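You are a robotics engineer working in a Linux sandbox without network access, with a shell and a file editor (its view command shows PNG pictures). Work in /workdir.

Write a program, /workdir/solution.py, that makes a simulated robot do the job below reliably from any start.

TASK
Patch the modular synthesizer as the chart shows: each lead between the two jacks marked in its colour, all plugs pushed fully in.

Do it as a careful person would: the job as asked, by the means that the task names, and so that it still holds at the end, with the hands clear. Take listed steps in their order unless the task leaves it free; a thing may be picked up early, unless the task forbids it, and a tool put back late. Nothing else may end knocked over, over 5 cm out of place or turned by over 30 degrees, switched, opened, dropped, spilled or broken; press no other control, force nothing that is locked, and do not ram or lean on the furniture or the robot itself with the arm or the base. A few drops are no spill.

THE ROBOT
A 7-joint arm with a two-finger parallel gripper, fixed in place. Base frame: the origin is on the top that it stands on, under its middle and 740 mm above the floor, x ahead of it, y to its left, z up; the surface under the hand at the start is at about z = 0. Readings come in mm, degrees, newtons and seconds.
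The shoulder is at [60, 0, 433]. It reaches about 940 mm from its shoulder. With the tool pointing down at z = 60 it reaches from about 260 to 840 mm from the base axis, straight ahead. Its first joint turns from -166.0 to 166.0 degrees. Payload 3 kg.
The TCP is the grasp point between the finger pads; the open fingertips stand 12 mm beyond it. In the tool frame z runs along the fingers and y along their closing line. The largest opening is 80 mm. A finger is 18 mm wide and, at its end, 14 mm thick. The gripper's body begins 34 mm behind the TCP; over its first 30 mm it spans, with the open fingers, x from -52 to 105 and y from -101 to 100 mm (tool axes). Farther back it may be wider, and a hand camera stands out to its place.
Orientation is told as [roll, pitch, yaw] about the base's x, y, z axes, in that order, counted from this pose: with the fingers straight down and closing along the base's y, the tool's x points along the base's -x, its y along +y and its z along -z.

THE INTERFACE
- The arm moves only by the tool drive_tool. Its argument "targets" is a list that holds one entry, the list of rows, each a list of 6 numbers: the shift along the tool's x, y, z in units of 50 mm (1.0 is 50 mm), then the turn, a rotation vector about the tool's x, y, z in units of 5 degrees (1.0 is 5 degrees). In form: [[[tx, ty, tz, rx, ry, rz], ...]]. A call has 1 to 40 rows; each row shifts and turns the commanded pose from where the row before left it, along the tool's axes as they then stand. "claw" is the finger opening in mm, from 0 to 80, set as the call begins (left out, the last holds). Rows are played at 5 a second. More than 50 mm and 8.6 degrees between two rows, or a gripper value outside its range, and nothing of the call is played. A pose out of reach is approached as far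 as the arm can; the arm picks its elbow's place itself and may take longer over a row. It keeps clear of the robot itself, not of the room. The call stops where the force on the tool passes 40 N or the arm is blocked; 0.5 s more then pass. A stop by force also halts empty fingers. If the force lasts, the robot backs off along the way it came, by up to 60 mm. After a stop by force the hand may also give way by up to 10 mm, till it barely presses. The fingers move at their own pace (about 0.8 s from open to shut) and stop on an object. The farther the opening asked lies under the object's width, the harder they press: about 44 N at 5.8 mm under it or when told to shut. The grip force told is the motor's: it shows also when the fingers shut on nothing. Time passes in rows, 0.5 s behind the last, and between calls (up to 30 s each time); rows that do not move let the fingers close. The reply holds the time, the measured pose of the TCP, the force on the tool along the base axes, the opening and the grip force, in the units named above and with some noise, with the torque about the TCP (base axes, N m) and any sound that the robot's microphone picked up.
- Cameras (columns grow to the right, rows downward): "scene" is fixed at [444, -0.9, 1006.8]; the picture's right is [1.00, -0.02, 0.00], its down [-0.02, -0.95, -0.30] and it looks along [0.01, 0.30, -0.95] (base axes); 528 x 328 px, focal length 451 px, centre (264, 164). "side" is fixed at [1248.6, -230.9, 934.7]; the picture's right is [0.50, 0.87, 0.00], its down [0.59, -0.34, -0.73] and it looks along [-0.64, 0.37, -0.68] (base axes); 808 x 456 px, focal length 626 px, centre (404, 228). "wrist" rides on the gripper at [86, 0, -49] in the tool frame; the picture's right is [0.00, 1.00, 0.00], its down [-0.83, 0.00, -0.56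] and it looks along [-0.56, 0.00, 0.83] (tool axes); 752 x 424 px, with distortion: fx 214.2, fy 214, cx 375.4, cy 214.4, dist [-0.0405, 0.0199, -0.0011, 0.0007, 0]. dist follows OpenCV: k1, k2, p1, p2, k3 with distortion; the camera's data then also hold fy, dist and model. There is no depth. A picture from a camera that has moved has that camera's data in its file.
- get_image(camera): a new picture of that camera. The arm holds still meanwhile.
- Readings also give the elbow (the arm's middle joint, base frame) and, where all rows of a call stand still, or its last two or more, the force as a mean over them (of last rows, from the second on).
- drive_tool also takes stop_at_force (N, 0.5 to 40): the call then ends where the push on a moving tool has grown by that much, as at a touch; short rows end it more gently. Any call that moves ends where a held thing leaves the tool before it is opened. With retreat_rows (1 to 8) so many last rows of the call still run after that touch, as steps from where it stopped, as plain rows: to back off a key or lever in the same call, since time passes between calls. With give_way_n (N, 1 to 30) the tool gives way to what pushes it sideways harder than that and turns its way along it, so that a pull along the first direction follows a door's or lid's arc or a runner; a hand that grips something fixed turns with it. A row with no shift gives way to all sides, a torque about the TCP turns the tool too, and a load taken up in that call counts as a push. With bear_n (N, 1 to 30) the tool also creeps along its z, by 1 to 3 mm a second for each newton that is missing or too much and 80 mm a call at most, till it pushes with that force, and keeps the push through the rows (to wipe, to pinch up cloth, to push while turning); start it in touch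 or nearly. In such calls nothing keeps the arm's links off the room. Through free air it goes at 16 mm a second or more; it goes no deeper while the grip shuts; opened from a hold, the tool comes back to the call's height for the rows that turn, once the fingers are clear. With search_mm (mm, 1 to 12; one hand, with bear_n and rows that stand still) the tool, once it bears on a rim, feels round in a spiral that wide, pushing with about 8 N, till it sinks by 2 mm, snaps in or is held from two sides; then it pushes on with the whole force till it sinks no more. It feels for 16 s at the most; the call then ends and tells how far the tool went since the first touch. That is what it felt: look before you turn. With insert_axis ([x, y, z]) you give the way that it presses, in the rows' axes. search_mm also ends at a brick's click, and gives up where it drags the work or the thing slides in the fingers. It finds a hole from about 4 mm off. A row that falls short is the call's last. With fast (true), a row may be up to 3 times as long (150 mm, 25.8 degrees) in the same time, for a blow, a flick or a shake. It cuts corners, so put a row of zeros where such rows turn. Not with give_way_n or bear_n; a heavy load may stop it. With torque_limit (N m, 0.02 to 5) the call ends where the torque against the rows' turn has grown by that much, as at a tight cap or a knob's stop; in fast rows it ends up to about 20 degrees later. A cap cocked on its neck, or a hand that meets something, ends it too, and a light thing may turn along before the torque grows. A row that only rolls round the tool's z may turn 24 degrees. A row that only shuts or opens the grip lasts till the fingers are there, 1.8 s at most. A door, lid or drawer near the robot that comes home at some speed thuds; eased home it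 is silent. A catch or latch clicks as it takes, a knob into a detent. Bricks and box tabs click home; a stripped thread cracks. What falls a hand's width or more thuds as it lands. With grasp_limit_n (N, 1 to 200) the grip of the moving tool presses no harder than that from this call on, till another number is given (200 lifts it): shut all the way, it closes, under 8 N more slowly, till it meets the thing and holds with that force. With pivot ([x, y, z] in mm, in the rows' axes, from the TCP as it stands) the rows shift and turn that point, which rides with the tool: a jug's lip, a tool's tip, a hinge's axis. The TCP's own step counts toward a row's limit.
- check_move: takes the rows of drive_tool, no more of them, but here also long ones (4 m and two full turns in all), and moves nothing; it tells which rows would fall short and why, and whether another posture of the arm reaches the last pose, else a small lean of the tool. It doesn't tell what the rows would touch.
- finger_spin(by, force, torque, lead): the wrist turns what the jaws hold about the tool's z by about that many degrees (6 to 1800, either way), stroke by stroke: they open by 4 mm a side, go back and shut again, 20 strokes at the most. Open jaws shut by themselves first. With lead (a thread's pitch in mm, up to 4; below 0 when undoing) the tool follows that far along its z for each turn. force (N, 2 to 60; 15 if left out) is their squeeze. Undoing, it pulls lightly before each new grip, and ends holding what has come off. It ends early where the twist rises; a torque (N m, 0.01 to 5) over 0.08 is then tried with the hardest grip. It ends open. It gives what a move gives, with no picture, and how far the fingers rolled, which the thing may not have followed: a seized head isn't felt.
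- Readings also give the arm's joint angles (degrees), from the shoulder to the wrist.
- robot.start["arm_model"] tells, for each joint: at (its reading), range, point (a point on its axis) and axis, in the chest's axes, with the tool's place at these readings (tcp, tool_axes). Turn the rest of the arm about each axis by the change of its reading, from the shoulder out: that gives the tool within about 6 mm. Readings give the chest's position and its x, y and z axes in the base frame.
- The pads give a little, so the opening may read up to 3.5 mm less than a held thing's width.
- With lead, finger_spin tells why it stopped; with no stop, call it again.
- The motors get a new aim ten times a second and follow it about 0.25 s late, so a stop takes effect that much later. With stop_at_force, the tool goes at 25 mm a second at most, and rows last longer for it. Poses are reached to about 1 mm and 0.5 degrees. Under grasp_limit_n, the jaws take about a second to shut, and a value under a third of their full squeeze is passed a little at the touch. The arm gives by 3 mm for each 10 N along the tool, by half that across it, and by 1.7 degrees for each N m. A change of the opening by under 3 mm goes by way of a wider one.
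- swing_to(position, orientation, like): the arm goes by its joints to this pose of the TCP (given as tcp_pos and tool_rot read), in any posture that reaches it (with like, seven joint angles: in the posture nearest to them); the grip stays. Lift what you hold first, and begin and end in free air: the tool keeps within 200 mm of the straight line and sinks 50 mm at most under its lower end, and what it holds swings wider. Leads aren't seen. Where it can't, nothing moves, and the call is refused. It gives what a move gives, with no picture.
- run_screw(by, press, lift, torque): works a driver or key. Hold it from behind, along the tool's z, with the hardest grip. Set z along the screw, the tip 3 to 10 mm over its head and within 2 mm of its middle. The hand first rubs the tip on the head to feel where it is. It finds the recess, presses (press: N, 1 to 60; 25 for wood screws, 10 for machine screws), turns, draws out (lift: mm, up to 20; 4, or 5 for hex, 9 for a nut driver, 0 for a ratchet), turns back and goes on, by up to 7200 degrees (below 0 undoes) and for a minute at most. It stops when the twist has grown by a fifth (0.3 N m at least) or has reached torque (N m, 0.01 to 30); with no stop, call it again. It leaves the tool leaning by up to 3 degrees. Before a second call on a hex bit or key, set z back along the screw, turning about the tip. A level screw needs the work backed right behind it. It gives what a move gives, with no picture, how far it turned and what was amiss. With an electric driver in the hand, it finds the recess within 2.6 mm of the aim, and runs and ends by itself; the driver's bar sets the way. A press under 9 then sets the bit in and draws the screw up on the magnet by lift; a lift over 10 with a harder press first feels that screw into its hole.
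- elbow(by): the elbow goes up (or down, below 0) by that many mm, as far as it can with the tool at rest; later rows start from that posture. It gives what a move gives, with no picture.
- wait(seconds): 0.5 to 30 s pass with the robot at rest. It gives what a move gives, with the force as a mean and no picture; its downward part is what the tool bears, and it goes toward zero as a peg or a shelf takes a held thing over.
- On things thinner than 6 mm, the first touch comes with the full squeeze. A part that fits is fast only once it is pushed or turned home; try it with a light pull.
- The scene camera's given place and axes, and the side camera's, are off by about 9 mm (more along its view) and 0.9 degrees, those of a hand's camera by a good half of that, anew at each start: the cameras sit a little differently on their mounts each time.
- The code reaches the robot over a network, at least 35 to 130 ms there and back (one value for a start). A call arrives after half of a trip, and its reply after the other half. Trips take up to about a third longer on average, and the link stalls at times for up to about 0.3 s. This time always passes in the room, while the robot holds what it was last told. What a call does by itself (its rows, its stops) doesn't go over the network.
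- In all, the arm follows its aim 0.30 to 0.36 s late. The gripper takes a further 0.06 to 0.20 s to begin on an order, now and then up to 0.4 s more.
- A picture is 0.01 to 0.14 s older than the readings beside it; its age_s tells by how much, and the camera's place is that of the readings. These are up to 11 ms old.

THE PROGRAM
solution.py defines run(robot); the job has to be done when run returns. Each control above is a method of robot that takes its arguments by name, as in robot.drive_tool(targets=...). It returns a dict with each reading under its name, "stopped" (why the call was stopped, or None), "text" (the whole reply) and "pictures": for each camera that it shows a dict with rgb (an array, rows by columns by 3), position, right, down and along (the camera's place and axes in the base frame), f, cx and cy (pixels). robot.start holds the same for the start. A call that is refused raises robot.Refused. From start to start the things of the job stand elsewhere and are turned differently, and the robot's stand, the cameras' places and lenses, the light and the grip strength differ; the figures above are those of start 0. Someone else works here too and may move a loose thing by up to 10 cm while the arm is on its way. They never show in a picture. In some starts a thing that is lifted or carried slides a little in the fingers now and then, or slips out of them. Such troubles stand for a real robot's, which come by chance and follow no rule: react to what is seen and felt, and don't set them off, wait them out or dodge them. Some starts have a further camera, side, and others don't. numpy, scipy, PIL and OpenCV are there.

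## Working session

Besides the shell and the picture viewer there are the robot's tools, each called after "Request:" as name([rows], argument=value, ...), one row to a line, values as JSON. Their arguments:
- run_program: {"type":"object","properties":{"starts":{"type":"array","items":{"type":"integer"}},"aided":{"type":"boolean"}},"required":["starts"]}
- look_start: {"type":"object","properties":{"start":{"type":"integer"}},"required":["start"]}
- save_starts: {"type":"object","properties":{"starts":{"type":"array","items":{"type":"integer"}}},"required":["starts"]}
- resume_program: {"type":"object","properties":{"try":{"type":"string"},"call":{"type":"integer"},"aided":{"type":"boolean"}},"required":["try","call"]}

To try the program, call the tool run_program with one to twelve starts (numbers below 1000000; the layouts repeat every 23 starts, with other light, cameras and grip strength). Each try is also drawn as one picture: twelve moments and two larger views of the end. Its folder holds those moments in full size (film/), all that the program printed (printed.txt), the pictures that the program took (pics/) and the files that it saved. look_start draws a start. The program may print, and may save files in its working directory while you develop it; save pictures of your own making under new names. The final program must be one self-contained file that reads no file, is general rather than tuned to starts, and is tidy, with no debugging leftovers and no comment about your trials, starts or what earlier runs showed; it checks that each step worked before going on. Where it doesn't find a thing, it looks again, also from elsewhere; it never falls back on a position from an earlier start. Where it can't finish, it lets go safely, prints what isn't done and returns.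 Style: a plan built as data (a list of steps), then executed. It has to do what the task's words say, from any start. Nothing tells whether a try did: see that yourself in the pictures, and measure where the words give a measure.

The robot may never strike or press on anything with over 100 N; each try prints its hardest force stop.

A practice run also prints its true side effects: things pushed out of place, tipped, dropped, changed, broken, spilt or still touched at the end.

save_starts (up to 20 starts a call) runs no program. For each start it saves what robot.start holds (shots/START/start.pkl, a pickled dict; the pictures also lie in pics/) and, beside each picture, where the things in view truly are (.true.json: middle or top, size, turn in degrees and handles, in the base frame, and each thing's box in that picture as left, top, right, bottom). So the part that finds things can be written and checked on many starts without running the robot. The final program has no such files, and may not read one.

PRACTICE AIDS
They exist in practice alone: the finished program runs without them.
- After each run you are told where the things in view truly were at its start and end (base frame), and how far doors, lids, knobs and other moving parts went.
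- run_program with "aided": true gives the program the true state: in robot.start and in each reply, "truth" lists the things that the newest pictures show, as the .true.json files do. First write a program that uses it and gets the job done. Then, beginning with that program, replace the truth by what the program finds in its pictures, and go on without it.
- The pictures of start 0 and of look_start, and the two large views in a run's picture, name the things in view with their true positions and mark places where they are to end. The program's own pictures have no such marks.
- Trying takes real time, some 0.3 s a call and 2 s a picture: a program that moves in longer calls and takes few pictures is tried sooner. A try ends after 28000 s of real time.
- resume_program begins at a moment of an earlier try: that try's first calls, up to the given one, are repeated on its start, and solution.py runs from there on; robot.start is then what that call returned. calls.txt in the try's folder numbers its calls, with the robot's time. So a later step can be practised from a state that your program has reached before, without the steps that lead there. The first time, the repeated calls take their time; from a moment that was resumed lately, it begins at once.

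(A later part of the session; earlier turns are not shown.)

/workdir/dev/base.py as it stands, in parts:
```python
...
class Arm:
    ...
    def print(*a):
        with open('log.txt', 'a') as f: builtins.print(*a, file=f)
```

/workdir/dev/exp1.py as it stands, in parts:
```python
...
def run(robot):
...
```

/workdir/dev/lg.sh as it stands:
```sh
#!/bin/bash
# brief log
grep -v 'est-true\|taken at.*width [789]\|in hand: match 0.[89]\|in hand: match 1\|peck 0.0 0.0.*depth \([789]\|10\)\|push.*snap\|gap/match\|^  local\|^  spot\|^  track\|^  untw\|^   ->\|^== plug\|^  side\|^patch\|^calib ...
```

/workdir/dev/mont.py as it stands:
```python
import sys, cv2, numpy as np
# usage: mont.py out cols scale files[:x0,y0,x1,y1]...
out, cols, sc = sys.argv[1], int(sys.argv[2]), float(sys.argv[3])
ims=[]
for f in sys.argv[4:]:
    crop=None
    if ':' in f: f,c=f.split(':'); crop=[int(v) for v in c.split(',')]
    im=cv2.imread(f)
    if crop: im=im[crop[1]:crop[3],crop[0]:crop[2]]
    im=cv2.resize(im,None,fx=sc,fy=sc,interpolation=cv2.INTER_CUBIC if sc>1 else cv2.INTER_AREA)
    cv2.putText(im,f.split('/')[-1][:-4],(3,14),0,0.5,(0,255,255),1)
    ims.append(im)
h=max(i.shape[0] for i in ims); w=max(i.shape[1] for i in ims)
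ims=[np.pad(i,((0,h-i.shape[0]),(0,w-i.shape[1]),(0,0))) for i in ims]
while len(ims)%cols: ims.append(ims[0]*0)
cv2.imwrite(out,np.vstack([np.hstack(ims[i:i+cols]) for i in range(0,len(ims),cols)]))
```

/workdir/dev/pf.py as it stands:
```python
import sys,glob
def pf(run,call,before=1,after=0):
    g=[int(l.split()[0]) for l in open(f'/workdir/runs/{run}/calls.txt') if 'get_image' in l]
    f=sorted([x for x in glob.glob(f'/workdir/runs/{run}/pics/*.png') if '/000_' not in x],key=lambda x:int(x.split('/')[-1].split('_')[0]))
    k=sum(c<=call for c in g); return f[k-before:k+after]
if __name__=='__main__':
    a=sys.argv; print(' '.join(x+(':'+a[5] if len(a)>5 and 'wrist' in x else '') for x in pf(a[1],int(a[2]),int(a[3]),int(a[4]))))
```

Request:
run_program(starts=[19,6,8,16], aided=true)

```text
start 19: the program ran to its end; ended at 116 s after 110 calls; force stops 0; side effects: none; picture: runs/023_start19/film.png
truly, at the start (base frame, mm): yellow patch lead middle [312.0, 225.0, 2.0]; yellow plug middle [254.0, 123.0, 5.0], turned 160.0 degrees; yellow plug middle [291.0, 110.0, 5.0], turned 160.0 degrees; blue patch lead middle [656.0, 227.0, 2.0]; blue plug middle [684.0, 113.0, 5.0], turned -156.0 degrees; blue plug middle [721.0, 129.0, 5.0], turned -156.0 degrees; red patch lead middle [222.0, 199.0, 2.0]; red plug middle [156.0, 102.0, 5.0], turned 155.0 degrees; red plug middle [192.0, 85.0, 5.0], turned 155.0 degrees; green patch lead middle [602.0, 190.0, 4.0]; green plug middle [593.0, 73.0, 5.0], turned -144.0 degrees; green plug middle [626.0, 97.0, 5.0], turned -144.0 degrees; modular synthesizer middle [436.0, 260.0, 34.0], turned -3.0 degrees
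truly, at the end (base frame, mm): yellow patch lead middle [349.0, 131.0, 6.0]; yellow plug middle [292.0, 146.0, 5.0], turned 161.0 degrees; yellow plug middle [332.0, 184.0, 7.0], turned -13.0 degrees; blue patch lead middle [656.0, 227.0, 2.0]; blue plug middle [684.0, 113.0, 5.0], turned -156.0 degrees; blue plug middle [721.0, 129.0, 5.0], turned -156.0 degrees; red patch lead middle [213.0, 206.0, 2.0]; red plug middle [156.0, 102.0, 5.0], turned 157.0 degrees; red plug middle [194.0, 93.0, 5.0], turned 161.0 degrees; green patch lead middle [603.0, 190.0, 4.0]; green plug middle [593.0, 73.0, 5.0], turned -147.0 degrees; green plug middle [626.0, 97.0, 5.0], turned -144.0 degrees; modular synthesizer middle [434.0, 268.0, 34.0], turned -5.0 degrees

start 6: the program ran to its end; ended at 108 s after 102 calls; force stops 0; side effects: none; picture: runs/023_start6/film.png
truly, at the start (base frame, mm): yellow patch lead middle [196.0, 437.0, 2.0]; yellow plug middle [183.0, 321.0, 5.0], turned -177.0 degrees; yellow plug middle [223.0, 323.0, 5.0], turned -177.0 degrees; blue patch lead middle [600.0, 200.0, 2.0]; blue plug middle [617.0, 84.0, 5.0], turned -162.0 degrees; blue plug middle [655.0, 97.0, 5.0], turned -162.0 degrees; red patch lead middle [174.0, 201.0, 2.0]; red plug middle [208.0, 89.0, 5.0], turned -153.0 degrees; red plug middle [244.0, 107.0, 5.0], turned -153.0 degrees; green patch lead middle [656.0, 305.0, 2.0]; green plug middle [664.0, 188.0, 5.0], turned -167.0 degrees; green plug middle [703.0, 197.0, 5.0], turned -167.0 degrees; modular synthesizer middle [452.0, 290.0, 34.0], turned 1.0 degrees; patch chart middle [520.0, 530.0, 133.0], turned 3.0 degrees
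truly, at the end (base frame, mm): yellow patch lead middle [196.0, 437.0, 2.0]; yellow plug middle [183.0, 321.0, 5.0], turned -177.0 degrees; yellow plug middle [223.0, 323.0, 5.0], turned -177.0 degrees; blue patch lead middle [536.0, 139.0, 12.0]; blue plug middle [571.0, 212.0, 55.0], turned -72.0 degrees; blue plug middle [582.0, 171.0, 5.0], turned -143.0 degrees; red patch lead middle [174.0, 201.0, 2.0]; red plug middle [208.0, 89.0, 5.0], turned -153.0 degrees; red plug middle [244.0, 107.0, 5.0], turned -153.0 degrees; green patch lead middle [657.0, 306.0, 2.0]; green plug middle [668.0, 191.0, 5.0], turned -169.0 degrees; green plug middle [702.0, 198.0, 5.0], turned -166.0 degrees; modular synthesizer middle [452.0, 288.0, 34.0], turned 0.0 degrees; patch chart middle [520.0, 530.0, 133.0], turned 3.0 degrees; orange block middle [910.0, 212.0, 30.0], turned 5.0 degrees

start 8: the program ran to its end; ended at 115 s after 108 calls; force stops 0; side effects: none; picture: runs/023_start8/film.png
truly, at the start (base frame, mm): yellow patch lead middle [319.0, 217.0, 2.0]; yellow plug middle [283.0, 105.0, 5.0], turned 172.0 degrees; yellow plug middle [323.0, 100.0, 5.0], turned 172.0 degrees; blue patch lead middle [650.0, 196.0, 2.0]; blue plug middle [694.0, 87.0, 5.0], turned -148.0 degrees; blue plug middle [728.0, 108.0, 5.0], turned -148.0 degrees; red patch lead middle [154.0, 377.0, 2.0]; red plug middle [154.0, 273.0, 5.0], turned -165.0 degrees; red plug middle [192.0, 283.0, 5.0], turned -165.0 degrees; green patch lead middle [630.0, 326.0, 3.0]; green plug middle [650.0, 209.0, 5.0], turned -163.0 degrees; green plug middle [694.0, 228.0, 5.0], turned -157.0 degrees; patch chart middle [319.0, 528.0, 133.0], turned 1.0 degrees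; modular synthesizer middle [449.0, 259.0, 34.0], turned -9.0 degrees
truly, at the end (base frame, mm): yellow patch lead middle [392.0, 146.0, 12.0]; yellow plug middle [331.0, 148.0, 5.0], turned 165.0 degrees; yellow plug middle [322.0, 206.0, 57.0], turned 52.0 degrees; blue patch lead middle [650.0, 196.0, 2.0]; blue plug middle [694.0, 87.0, 5.0], turned -148.0 degrees; blue plug middle [728.0, 108.0, 5.0], turned -148.0 degrees; red patch lead middle [154.0, 377.0, 2.0]; red plug middle [154.0, 273.0, 5.0], turned -165.0 degrees; red plug middle [192.0, 283.0, 5.0], turned -165.0 degrees; green patch lead middle [631.0, 327.0, 3.0]; green plug middle [650.0, 209.0, 5.0], turned -162.0 degrees; green plug middle [694.0, 228.0, 5.0], turned -157.0 degrees; modular synthesizer middle [451.0, 257.0, 34.0], turned -8.0 degrees

start 16: the program ran to its end; ended at 131 s after 113 calls; force stops 0; side effects: none; picture: runs/023_start16/film.png
truly, at the start (base frame, mm): yellow patch lead middle [206.0, -120.0, 2.0]; yellow plug middle [100.0, -170.0, 5.0], turned 125.0 degrees; yellow plug middle [123.0, -203.0, 5.0], turned 125.0 degrees; blue patch lead middle [270.0, -550.0, 2.0]; blue plug middle [155.0, -575.0, 5.0], turned 112.0 degrees; blue plug middle [170.0, -612.0, 5.0], turned 112.0 degrees; red patch lead middle [342.0, 89.0, 2.0]; red plug middle [225.0, 77.0, 5.0], turned 106.0 degrees; red plug middle [236.0, 38.0, 5.0], turned 106.0 degrees; green patch lead middle [170.0, -488.0, 2.0]; green plug middle [68.0, -430.0, 5.0], turned 70.0 degrees; green plug middle [55.0, -468.0, 5.0], turned 70.0 degrees; patch chart middle [531.0, -222.0, 133.0], turned -86.0 degrees; modular synthesizer middle [274.0, -302.0, 34.0],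 turned -92.0 degrees
truly, at the end (base frame, mm): yellow patch lead middle [197.0, -222.0, 26.0]; yellow plug middle [167.0, -97.0, 5.0], turned -156.0 degrees; yellow plug middle [155.0, -146.0, 5.0], turned 46.0 degrees; blue patch lead middle [270.0, -550.0, 2.0]; blue plug middle [155.0, -575.0, 5.0], turned 112.0 degrees; blue plug middle [170.0, -612.0, 5.0], turned 112.0 degrees; red patch lead middle [342.0, 89.0, 2.0]; red plug middle [225.0, 77.0, 5.0], turned 106.0 degrees; red plug middle [236.0, 38.0, 5.0], turned 106.0 degrees; green patch lead middle [170.0, -488.0, 2.0]; green plug middle [68.0, -430.0, 5.0], turned 70.0 degrees; green plug middle [55.0, -468.0, 5.0], turned 70.0 degrees; modular synthesizer middle [283.0, -298.0, 34.0], turned -96.0 degrees; patch chart middle [531.0, -222.0, 133.0], turned -86.0 degrees; orange block middle [162.0, -760.0, 30.0], turned -85.0 degrees
```

```bash
cd /workdir; for r in runs/023_*; do echo $r; grep -A30 "  grasp" $r/log.txt | sed -E 's/ +/ /g'; done
```

```text
runs/023_start16
 grasp yellow plug [ -93. -157. 5.] turn 180 tilt 46 litter 6
 taken at [ 0.5 0.1 -0. ] z 15.1 width 8.7
pull at [-150. -91.4 0. ] 93.7 130.3334057274802 55
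z 114 [ 0.6 -0.1 -2. ] 8.4 None
z 134 [ 0.6 0.1 -4.4] 8.4 None
z 153 [-0.1 -1.1 -4.8] 8.4 None
z 174 [-0.1 0.3 -5.9] 8.3 None
z 193 [-0.1 0.8 -6.4] 8.3 None
z 214 [ 0.6 0.8 -6.3] 8.3 None
z 235 [ 0.3 0.1 -0.7] 8.3 None
z 254 [-0.2 -0.1 0.2] 8.3 None
z 273 [-0.3 -0.4 -0.1] 8.3 None
z 294 [-0.6 -0.1 -0.4] 8.3 None
z 314 [-0.3 0.6 -0.2] 8.3 None
z 334 [-0. 0.3 -0.4] 8.3 None
z 354 [ 0.2 0.2 -0.3] 8.3 None
z 374 [-0. 0.2 -0.2] 8.3 None
z 394 [-0.6 -0.3 0.5] 8.3 None
z 414 [ 0.5 -0.4 -0.7] 8.3 None
z 434 [ 0. -0.6 -0.4] 8.3 None
z 454 [ 0.2 0.3 -0.2] 8.3 None
z 474 [-0.1 0.7 -0.4] 8.3 None
 synth moved [ 9. 4.1 -4.2] 0.87
runs/023_start19
 grasp yellow plug [-137. -153. 7.] turn 0 tilt 18 litter 6
 taken at [-0. -0.7 -0.1] z 14.4 width 7.9
pull at [-109.1 -86.6 4.9] 91.8 214.14314808456692 35
z 112 [-0.8 -0.4 -1.7] 7.7 None
z 131 [-0.3 -0. -8. ] 8.0 None
z 151 [-0.9 0.2 -7.7] 8.0 None
z 172 [-2. 1.2 -7.3] 8.0 None
z 192 [-0. 0.8 -6.6] 8.0 None
z 215 [-0.2 1. -7. ] 8.0 None
z 231 [-0.4 0.9 -8.1] 8.0 None
z 252 [-0.7 0.8 -8.1] 8.0 None
z 272 [-0.5 0.4 -9.1] 8.0 None
z 292 [ -0.4 1.9 -11.9] 8.1 None
z 313 [ 0.2 -0.1 -7. ] 8.1 [-2.8 6.2 -2.8 -0.7]
z 331 [ 0. 1.9 -9. ] 8.1 [-2.6 6.3 -2.7 -1.3]
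z 351 [ 0.7 1.5 -10.2] 8.1 [-3.4 7.1 -2.6 2.1]
z 374 [-0.7 -0.6 -3.2] 8.1 [-2.6 2. -2.4 11.6]
z 390 [-0.1 1. -8.7] 8.1 None
z 411 [ -0.4 1.5 -10.8] 8.1 None
z 433 [ 0.5 0.1 -0.8] 8.1 [-2.9 4.9 -2.2 8.1]
z 451 [-1.2 0.5 -0.5] 8.1 [-2.6 4.7 -2.2 9.3]
z 472 [ 0.1 0.6 -0.7] 8.1 [-2.6 4.5 -2.3 9.5]
 synth moved [-2. 7. -2.2] 0.66
runs/023_start6
 grasp blue plug [ 162. -203. 6.] turn 0 tilt 0 litter 6
 taken at [0.7 0.5 0.5] z 12.8 width 8.7
pull at [111.6 -89. 0. ] 124.68020841612947 287.79965093290906 0.10000060923669539
z 143 [-1. -1.1 -4.7] 8.6 [-2.5 -5. -2.2 -0.6]
z 165 [-0.8 -0.8 -2. ] 8.7 [-1.7 -3.7 -1.6 -0.8]
z 183 [-0.9 -0.4 -7.8] 8.8 [-1. -3. -1.4 -0.3]
z 204 [-0.3 0.6 -7.6] 8.8 [-1. -3.2 -1.2 -0.1]
z 227 [-0.3 -0.4 -7.5] 8.8 [-0.9 -3.3 -1.3 -0. ]
z 246 [-1.4 0.7 -9.5] 8.8 [-0.8 -3.6 -1.3 -0.3]
z 265 [-1.2 1.2 -7.9] 8.8 [-1.1 -3.4 -1.4 -0.1]
z 284 [-0.1 1.1 -9.6] 8.7 None
z 304 [ 0.5 -0.3 -8.9] 8.7 None
z 326 [-1. 0.2 -8.9] 8.5 [-1.3 -1.3 -1.2 -1.3]
z 345 [-0.1 0.8 -8.5] 8.5 [-1.1 -0.7 -0.8 -1.5]
z 364 [ 0.5 -0.1 -9.2] 8.5 [-0.6 -0.5 -0.5 -1.3]
z 385 [ 0.9 0.7 -3.7] 8.5 [ 0.2 -0.6 0.4 -1. ]
z 404 [ 0.7 0.2 -5.6] 8.5 [ 2. 4. 2.3 -1. ]
z 425 [ 0.1 -0.5 -7.9] 8.5 [-0.1 0.8 0.9 -1.1]
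z 444 [1.3 0.4 0.1] 8.5 [ 0.7 -3.7 -0.8 -0.2]
z 465 [-0.3 0.1 0.3] 8.5 [ 0.6 -4. -0.8 0.5]
runs/023_start8
 grasp yellow plug [-101. -172. 5.] turn 0 tilt 0 litter 6
 taken at [-0.3 -0.1 0. ] z 12.3 width 8.1
pull at [-97.3 -88. -0. ] 90.7 213.77215614051298 35
z 111 [-0.5 -0.4 -0.5] 8.1 None
z 129 [ 0.2 0.1 -4.4] 8.1 None
z 151 [-0.8 0.9 -6.3] 8.1 None
z 171 [-0.3 -0.2 -5.9] 8.1 None
z 191 [-0.4 -0.3 -5.2] 8.1 None
z 211 [-1.5 0.7 -9.6] 8.1 None
z 231 [ 0.3 0.2 -7.6] 8.1 None
z 251 [-0.4 0.1 -6.4] 8.1 None
z 270 [-0.6 -0.1 -8.3] 8.1 None
z 291 [ 0.3 -0.4 -5.5] 8.1 None
z 312 [ 0.3 -0.3 -4.2] 8.1 None
z 330 [ -0.1 0.5 -11.7] 8.1 None
z 353 [-0.2 0.3 -1.3] 8.1 [ 1.3 -1.9 0.4 0.9]
z 370 [-0.6 0.3 -5.6] 8.1 None
z 391 [ 0. 0. -3.4] 8.1 [ 0.1 -4.2 0.3 10.2]
z 409 [-0.8 -1.2 -7.5] 8.1 None
z 431 [ 0.3 0.5 -0.4] 8.1 None
z 451 [ 0.1 -0.2 -0.6] 8.1 [ 0.1 -4.4 0.6 8.9]
z 471 [-0.3 0.8 -0.7] 8.1 [-0.3 -4.5 0.5 10.3]
```

```bash
cd /workdir && python3 - <<'E'
import glob,subprocess
fs=[]
for s,idx in ((19,(2,12,13,14,15,16)),(6,(2,11,12,13,14,15))):
    S=sorted(glob.glob(f'runs/023_start{s}/pics/*_side.png'))
    S=[x for x in S if '/000_' not in x]
    W=sorted(glob.glob(f'runs/023_start{s}/pics/*_wrist.png'))
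    fs+=[S[i] for i in idx]
print(fs)
subprocess.run(['python3','dev/mont.py','v/a.png','3','0.75']+[f+':100,60,700,400' for f in fs])
E
```

```text
['runs/023_start19/pics/069_side.png', 'runs/023_start19/pics/103_side.png', 'runs/023_start19/pics/106_side.png', 'runs/023_start19/pics/110_side.png', 'runs/023_start19/pics/113_side.png', 'runs/023_start19/pics/117_side.png', 'runs/023_start6/pics/067_side.png', 'runs/023_start6/pics/097_side.png', 'runs/023_start6/pics/100_side.png', 'runs/023_start6/pics/103_side.png', 'runs/023_start6/pics/107_side.png', 'runs/023_start6/pics/110_side.png']
```

View /workdir/v/a.png

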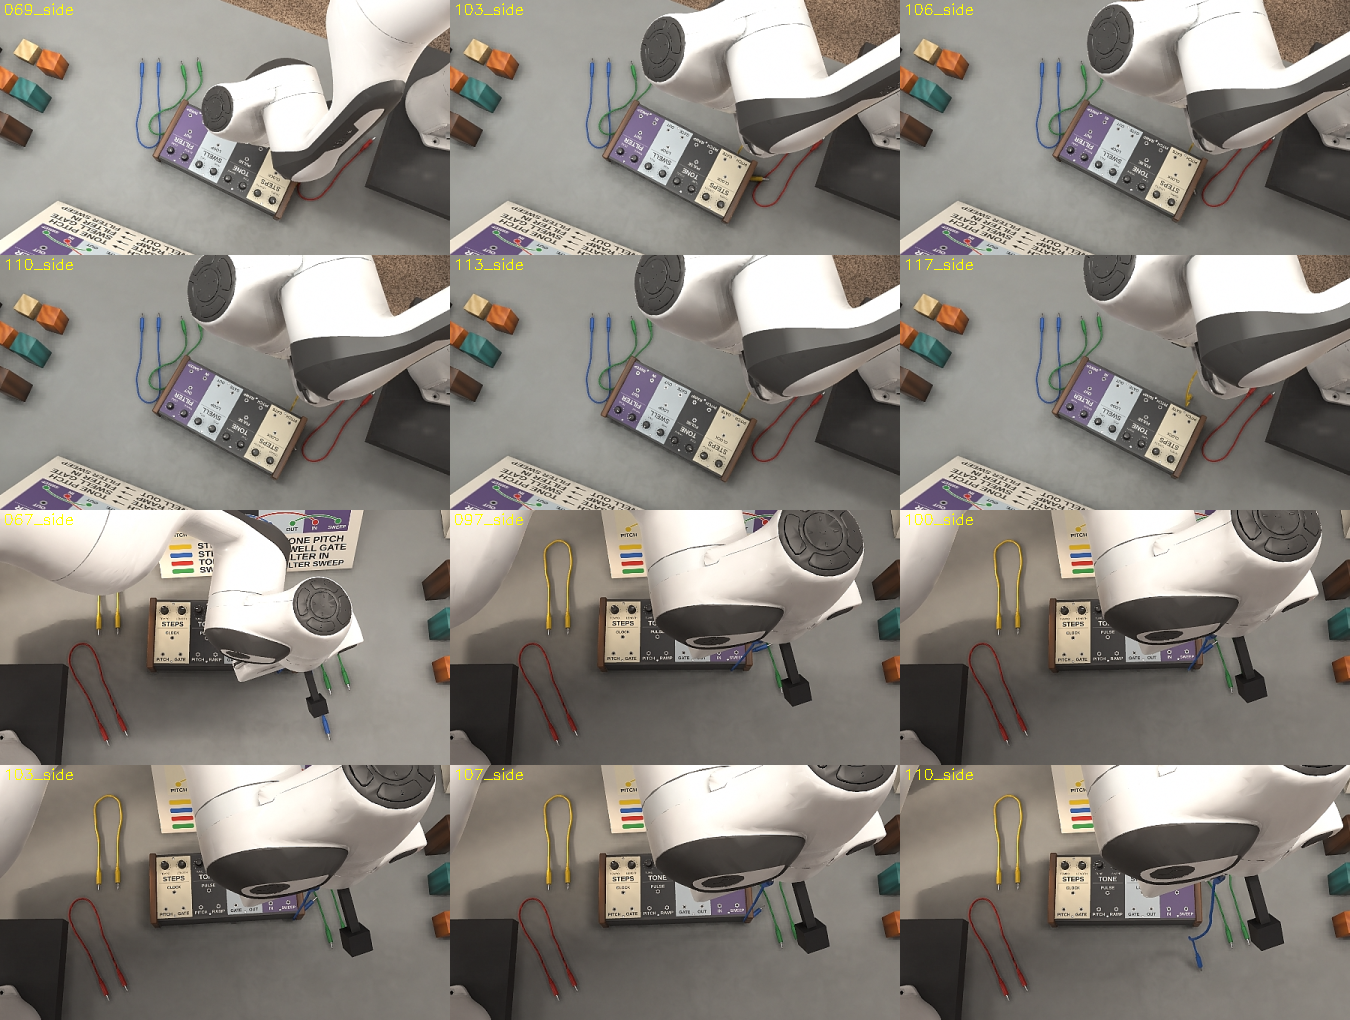

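```bash
cd /workdir && python3 - <<'E'
import glob,subprocess
fs=[]
S=[x for x in sorted(glob.glob(f'runs/023_start16/pics/*_side.png')) if '/000_' not in x]
W=sorted(glob.glob(f'runs/023_start16/pics/*_wrist.png'))
w=lambda s:[x for x in W if x<s][-1]
fs=[S[i]+':200,40,700,340' for i in (1,5,6)]+[w(S[i])+':126,124,626,424' for i in (1,5,6)]
S=[x for x in sorted(glob.glob(f'runs/023_start19/pics/*_side.png')) if '/000_' not in x]
W=sorted(glob.glob(f'runs/023_start19/pics/*_wrist.png'))
fs+=[w(S[i])+':126,124,626,424' for i in (2,8,15)]
subprocess.run(['python3','dev/mont.py','v/a.png','3','1']+fs)
E
cat src/c_cam.py
```

```text
# ---------------------------------------------------------------- the hand and its camera

COLOURS = ["yellow", "blue", "red", "green"]
HUES = [(46, 9, 0.73), (220, 14, 0.62), (-2, 12, 0.66), (132, 22, 0.51)]      # hue, its spread, saturation
DARK = 24.0             # pixels below this brightness show no sure colour


def hand_boxes(opening):
    """The hand as boxes in tool axes (x from, to, y from, to, z from, to), the fingers first."""
    gap = opening / 2
    return np.array([
        [-9.5, 9.5, gap, gap + 14, -10, 12], [-9.5, 9.5, -gap - 14, -gap, -10, 12],
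        [-10.5, 10.5, gap + 5, gap + 26, -36, -10], [-10.5, 10.5, -gap - 26, -gap - 5, -36, -10],
        [-22, 22, -101, 101, -55, -35], [-30, 30, -101, 101, -105, -55], [-52, -30, -18, 18, -85, -45],
        [72, 111, -16, 16, -88, -48], [30, 80, -6, 6, -105, -70], [-45, 45, -45, 45, -160, -105],
        [-36, 36, -98, -45, -150, -105], [-12, 12, 45, 100, -135, -105], [-48, 48, -48, 48, -290, -160]])


def corners_of(box):
    return np.array([[x, y, z] for x in box[:2] for y in box[2:4] for z in box[4:]], float)


class Picture:
    """A picture of the wrist camera. `mount` corrects its given data: shift, turn, focal length, centre."""

    def __init__(self, shot, opening, mount):
        self.shot, self.opening = shot, opening
        self.rgb = shot["rgb"].astype(np.float32)
        self.given = Rotation.from_matrix(np.column_stack([shot["right"], shot["down"], shot["along"]]))
        self.correct(mount)

    def correct(self, mount):
        self.eye = np.array(self.shot["position"]) + self.given.apply(mount[:3])
        self.axes = (self.given * Rotation.from_rotvec(mount[3:6], degrees=True)).as_matrix()
        self.focal = np.array([self.shot["f"], self.shot.get("fy", self.shot["f"])]) * (1 + mount[6] / 100)
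        self.centre = np.array([self.shot["cx"], self.shot["cy"]]) - 0.5 + mount[7:9]

    def distorted(self, flat):
        k1, k2, p1, p2, k3 = self.shot.get("dist", np.zeros(5))
        x, y = flat[..., 0], flat[..., 1]
        r2 = np.minimum(x * x + y * y, 5)
        gain = 1 + r2 * (k1 + r2 * (k2 + r2 * k3))
        return np.stack([x * gain + 2 * p1 * x * y + p2 * (r2 + 2 * x * x),
                         y * gain + 2 * p2 * x * y + p1 * (r2 + 2 * y * y)], -1)

    def project(self, points):
        seen = (points - self.eye) @ self.axes
        flat = np.where(seen[..., 2:] > 1, seen[..., :2] / np.maximum(seen[..., 2:], 1), 4)
        return self.distorted(np.clip(flat, -4, 4)) * self.focal + self.centre

    def rays(self, pixels):
        flat = bent = (pixels - self.centre) / self.focal
        for _ in range(12):
            flat = flat + 0.6 * (bent - self.distorted(flat))
        rays = flat @ self.axes.T[:2] + self.axes[:, 2]
        return rays / length(rays)[..., None]

    def on_plane(self, pixels, point, normal=UP):
        rays = self.rays(pixels)
        return self.eye + rays * ((point - self.eye) @ normal / (rays @ normal))[..., None]

    def sample(self, image, points):
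        """Values of an image of this picture's size at the points, and which of the points show."""
        pixels = self.project(points).astype(np.float32)
        shape = pixels.shape[:-1]
        pixels = pixels.reshape(shape[0], -1, 2)
        values = cv2.remap(image, pixels, None, cv2.INTER_LINEAR).reshape(shape + image.shape[2:])
        return values, cv2.remap(self.beside_hand, pixels, None, cv2.INTER_NEAREST).reshape(shape) > 0

    def outside(self, solids):
        """Mask of the pixels that none of these solids covers; each is the hull of its points."""
        mask = np.ones(self.rgb.shape[:2], np.uint8)
        for points in solids:
            points = points[(points - self.eye) @ self.axes[:, 2] > 10]
            if len(points):
                cv2.fillConvexPoly(mask, cv2.convexHull(np.rint(self.project(points)).astype(np.int32)), 0)
        return mask

    @cached_property
    def beside_hand(self):
        """Mask of the pixels that the hand does not cover."""
        to_camera = np.array([[0, 1, 0], [-0.829, 0, -0.559], [-0.559, 0, 0.829]])
        boxes = [(corners_of(box) - CAMERA_IN_TOOL) @ to_camera.T for box in hand_boxes(self.opening)[:4]]
        mask = self.outside(self.shot["position"] + self.given.apply(np.vstack(boxes[side::2])) for side in (0, 1))
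        mask[int(self.centre[1] + 0.75 * self.focal[1]):] = 0
        return cv2.erode(mask, np.ones((5, 5)), borderValue=0)

    @cached_property
    def balanced(self):
        """The picture without its colour cast."""
        pixels = np.log(self.rgb[::4, ::4].reshape(-1, 3) + 1)
        tints = (pixels - pixels.mean(1, keepdims=True))[pixels.mean(1) >= np.percentile(pixels.mean(1), 40)]
        cast = np.zeros(3)
        for width in (0.15, 0.1, 0.05, 0.03):
            cast = np.average(tints, 0, np.exp(-(length(tints - cast) / width) ** 2) + 1e-9)
        return self.rgb / np.exp(cast).astype(np.float32)

    @cached_property
    def smooth(self):
        return cv2.GaussianBlur(self.balanced, None, 2)

    @cached_property
    def saturation(self):
        return cv2.cvtColor(self.smooth, cv2.COLOR_RGB2HSV)[..., 1]

    @cached_property
    def cover(self):
        """For each pixel and each lead's colour, the share of the pixel that has this colour."""
        hue, saturation, value = cv2.split(cv2.cvtColor(cv2.GaussianBlur(self.balanced, None, 0.6), cv2.COLOR_RGB2HSV))
        return np.dstack([np.clip((saturation / full - 0.2) / 0.6, 0, 1) * np.clip(2 * value / DARK - 1, 0, 1)
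                          * np.clip(3 - 2.2 * abs(wrapped(hue - middle)) / spread, 0, 1)
                          for middle, spread, full in HUES])
```

View /workdir/v/a.png

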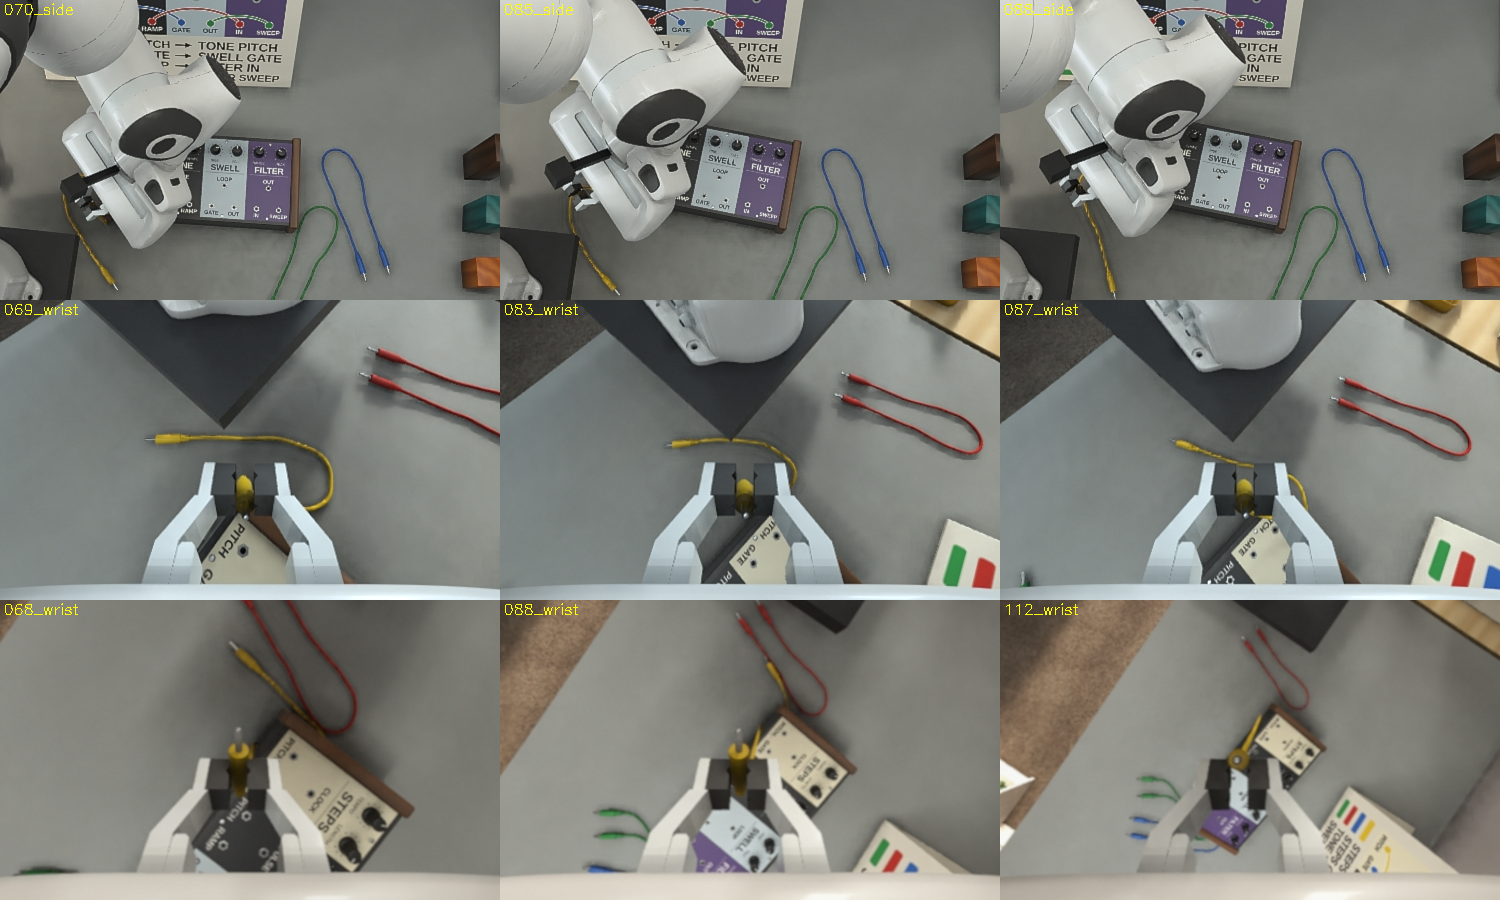

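```bash
cd /workdir && sed -n 1,10p src/e_plug.py; grep -B3 "cannot be picked" runs/02[12]_*/log.txt | cut -d: -f2- | sed 's/.*log.txt-//' | cut -c1-170; python3 dev/mont.py v/a.png 3 1 $(python3 dev/pf.py 022_start38 552 3 0 126,100,626,400) $(python3 dev/pf.py 022_start38 591 3 0 126,100,626,400); dev/lg.sh 022_start31 200 | grep -v "peck\|leaning skew\|open \[" | tail -32
```

```text
# ---------------------------------------------------------------- plugs

TIP_LENGTH, BODY_LENGTH, BODY_RADIUS, CORD_RADIUS = 15.0, 25.0, 4.75, 2.0
PLUG_PARTS = np.array([[0, BODY_LENGTH, BODY_RADIUS], [10, 34, 3.2], [10, 60, CORD_RADIUS]])  # from, to, radius
CORD_LENGTH = 380.0


@dataclass(frozen=True, eq=False)
class Plug:
    """A plug: its shoulder, where the coloured body ends and the metal begins, and the way it points."""
    [in] est-true [-1.4  0.5 -0.1] tilt est 0.0 true 1
red open [6] [([-26, -228, 10], -20, 4)] t=862 call=506 map16
    [close] est-true [-0.8  0.9  0.3] tilt est 78.1 true 76
  TROUBLE the plug cannot be picked up as it lies [-109.3, 32.5, 28.0, 142.7, -67.7, 61.2, -2.3] t=870 call=513
--
blue open [4] [([-80, -186, 7], -16, -3)] t=495 call=322 map10
  leaning skew 9 40.0
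    [close] est-true [ 0.4 -1.  -0.4] tilt est 79.1 true 80
  TROUBLE the plug cannot be picked up as it lies [-16.5, 38.2, 41.9, 138.7, -63.3, 63.4, 3.1] t=501 call=329
--
== plug the yellow lead into jack 3
yellow open [2] [([-87, -205, 6], 24, 3)] t=172 call=112 map04
    [close] est-true [-0.2  0.5  0.5] tilt est 95.3 true 90
  TROUBLE the plug cannot be picked up as it lies [-13.3, 38.4, 43.1, 146.1, -85.0, 67.7, -2.4] t=179 call=119
--
green open [7] [([152, -206, 7], 30, -1)] t=392 call=244 map07
  leaning skew 9 40.0
    [close] est-true [-0.5  0.5  0.2] tilt est 77.7 true 76
  TROUBLE the plug cannot be picked up as it lies [35.3, 41.0, -19.4, 119.7, -72.7, 25.9, -38.8] t=400 call=251
--
   -> [-18.3, 3.4, 33.9, 151.3, -3.6, 35.3, 2.6] None 415.8
   -> [21.0, 7.1, -4.6, 147.9, 1.3, 25.1, -1.0] None 417.6
    [close] est-true [-0.2 -1.   0.3] tilt est 74.4 true 76
  TROUBLE the plug cannot be picked up as it lies [24.0, 25.8, -4.8, 146.3, -22.3, 40.7, -9.5] t=423 call=255
--
blue open [4] [([-89, -194, 10], 30, 2)] t=614 call=382 map13
  leaning skew -27 40.0
    [close] est-true [ 0.5 -1.4 -0.1] tilt est 76.3 true 76
  TROUBLE the plug cannot be picked up as it lies [18.2, 27.3, 10.6, 145.4, -52.8, 50.0, -4.8] t=621 call=389
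--
== plug the red lead into jack 7
red open [6] [([98, -211, 5], 36, -4)] t=745 call=458 map14
    [close] est-true [-0.7  0.1  0.8] tilt est 94.4 true 90
  TROUBLE the plug cannot be picked up as it lies [54.3, 40.6, -33.3, 130.3, -63.4, 21.6, -34.4] t=752 call=465
--
blue open [1, 4] [([244, -136, 3], 2, -4), ([284, -135, 3], 3, -3)] t=632 call=389 map13
  leaning skew 18 40.0
    [close] est-true [-0.5 -0.1  0.8] tilt est 91.5 true 90
  TROUBLE the plug cannot be picked up as it lies [35.8, 58.1, -22.7, 89.1, -22.8, 45.3, -60.3] t=639 call=396
--
== plug the green lead into jack 6
green open [5, 7] [([137, -227, 6], 127, 1), ([-212, -323, 9], -127, 7)] t=294 call=182 map07
    [close] est-true [ 0.2 -0.5 -0. ] tilt est 99.4 true 99
  TROUBLE the plug cannot be picked up as it lies [27.4, 40.9, -36.9, 134.1, 30.4, 64.4, -20.8] t=300 call=189
--
blue open [1, 4] [([276, 25, 4], 3, -3), ([315, 25, 5], 0, -1)] t=172 call=106 map03
  leaning skew 27 40.0
    [close] est-true [ 0.2 -0.7  0.7] tilt est 90.6 true 90
  TROUBLE the plug cannot be picked up as it lies [33.3, 74.5, 2.7, 50.9, -43.0, 71.2, -56.6] t=178 call=113
--
== plug the green lead into jack 8
green open [7] [([59, -218, 10], 18, 2)] t=504 call=322 map10
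    [close] est-true [ 0.1 -1.   0.8] tilt est 80.4 true 76
  TROUBLE the plug cannot be picked up as it lies [47.6, 33.5, -18.0, 135.8, -52.8, 41.9, -21.9] t=511 call=329
--
   -> [12.2, 14.7, 3.4, 163.1, -22.2, 2.4, -65.1] None 907.4
blue open [4] [([-84, -354, 6], 9, -1)] t=930 call=544 map18
    [close] est-true [-0.3 -0.2  0.2] tilt est 77.4 true 76
  TROUBLE the plug cannot be picked up as it lies [65.3, 33.9, -42.6, 158.2, -52.6, 21.7, -14.6] t=938 call=551
--
  spot [  43. -338.] 24 0 320 cost 12
blue open [4] [([38, -330, 4], 18, -7)] t=992 call=583 map20
    [close] est-true [-1.1 -0.2  0.5] tilt est 77.2 true 76
  TROUBLE the plug cannot be picked up as it lies [68.9, 45.1, -48.4, 147.6, -19.5, 10.9, -54.2] t=999 call=590
 comb ((26,0),(0,-9),(-20,0)) 0.8763419348695524
 TROUBLE the plug cannot be picked up as it lies t=621 c389
 grasp blue plug [ -97 -181 10.] turn 0 tilt 0
 taut 41.473567831900205 [-1 0.4 -0.2]
 grasp green plug [ -4 -171 6.] turn 0 tilt 0
 grasp red plug [ -53 -214 7.] turn 0 tilt 0
 PRESS AGAIN 6 4.355391097729708
INSPECT {0: [2.6,2.2],1: [3.0,2.9,1.6,5.1],2: [1.7,2.1,2.9,2.7],3: [],4: [2.3,1.2,1.9,7.8],5: [1.1,0.7,0.4,0.3],6: [1.3,1.3,3.6,8.6],7: [0.7,2.1,1.4]}
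 PRESS AGAIN 0 2.434325271009243
 PRESS AGAIN 2 2.3575066616535842
 PRESS AGAIN 1 2.922315611215403
 PRESS AGAIN 4 2.094188208649431
 PRESS AGAIN 6 2.452040444128496
order [3]
 full survey
 UNPLUG 6
 heard pop call 805
 heard pop call 810
 in hand: match 0.60 tip moved [13.6 0.9] 8.6
 TROUBLE the plug has shifted in the fingers t=1224 c821
 SWING refused
INSPECT {0: [1.4,1.3,1.4,4.5],1: [2.6,1.7,1.5,1.7],2: [0.3,0.3,-0.2,-0.5],3: [0.6,0.1,0.7,-0.1],4: [2.1,0.8,0.6,0.6],5: [1.0,2.0,0.5,0.4],6: [],7: [1.0,1.8,1.7]}
 PRESS AGAIN 1 1.7067602270148754
 NO local False 0.44
FAILED check the plugs something is in the way before the jack
order [6]
 grasp red plug [ -18 -188 10.] turn 0 tilt 0
 grasp red plug [ -31 -292 8.] turn 0 tilt 0
INSPECT {0: [1.0,1.4,1.7,4.3],1: [2.2,2.0,1.8,1.4],2: [-0.1,0.1,-0.3,-0.4],3: [0.8,0.5,1.0,0.0],4: [2.1,1.1,0.7,0.8],5: [1.1,0.8,0.6,0.7],6: [2.1,1.4,0.5,8.1],7: [1.8,2.1,8.0,7.1]}
 PRESS AGAIN 1 1.9067373650925887
FAILED check the plugs something is in the way before the jack
END [0,1,2,3,4,5,6,7] t=1518 c1029 cpu 50
```

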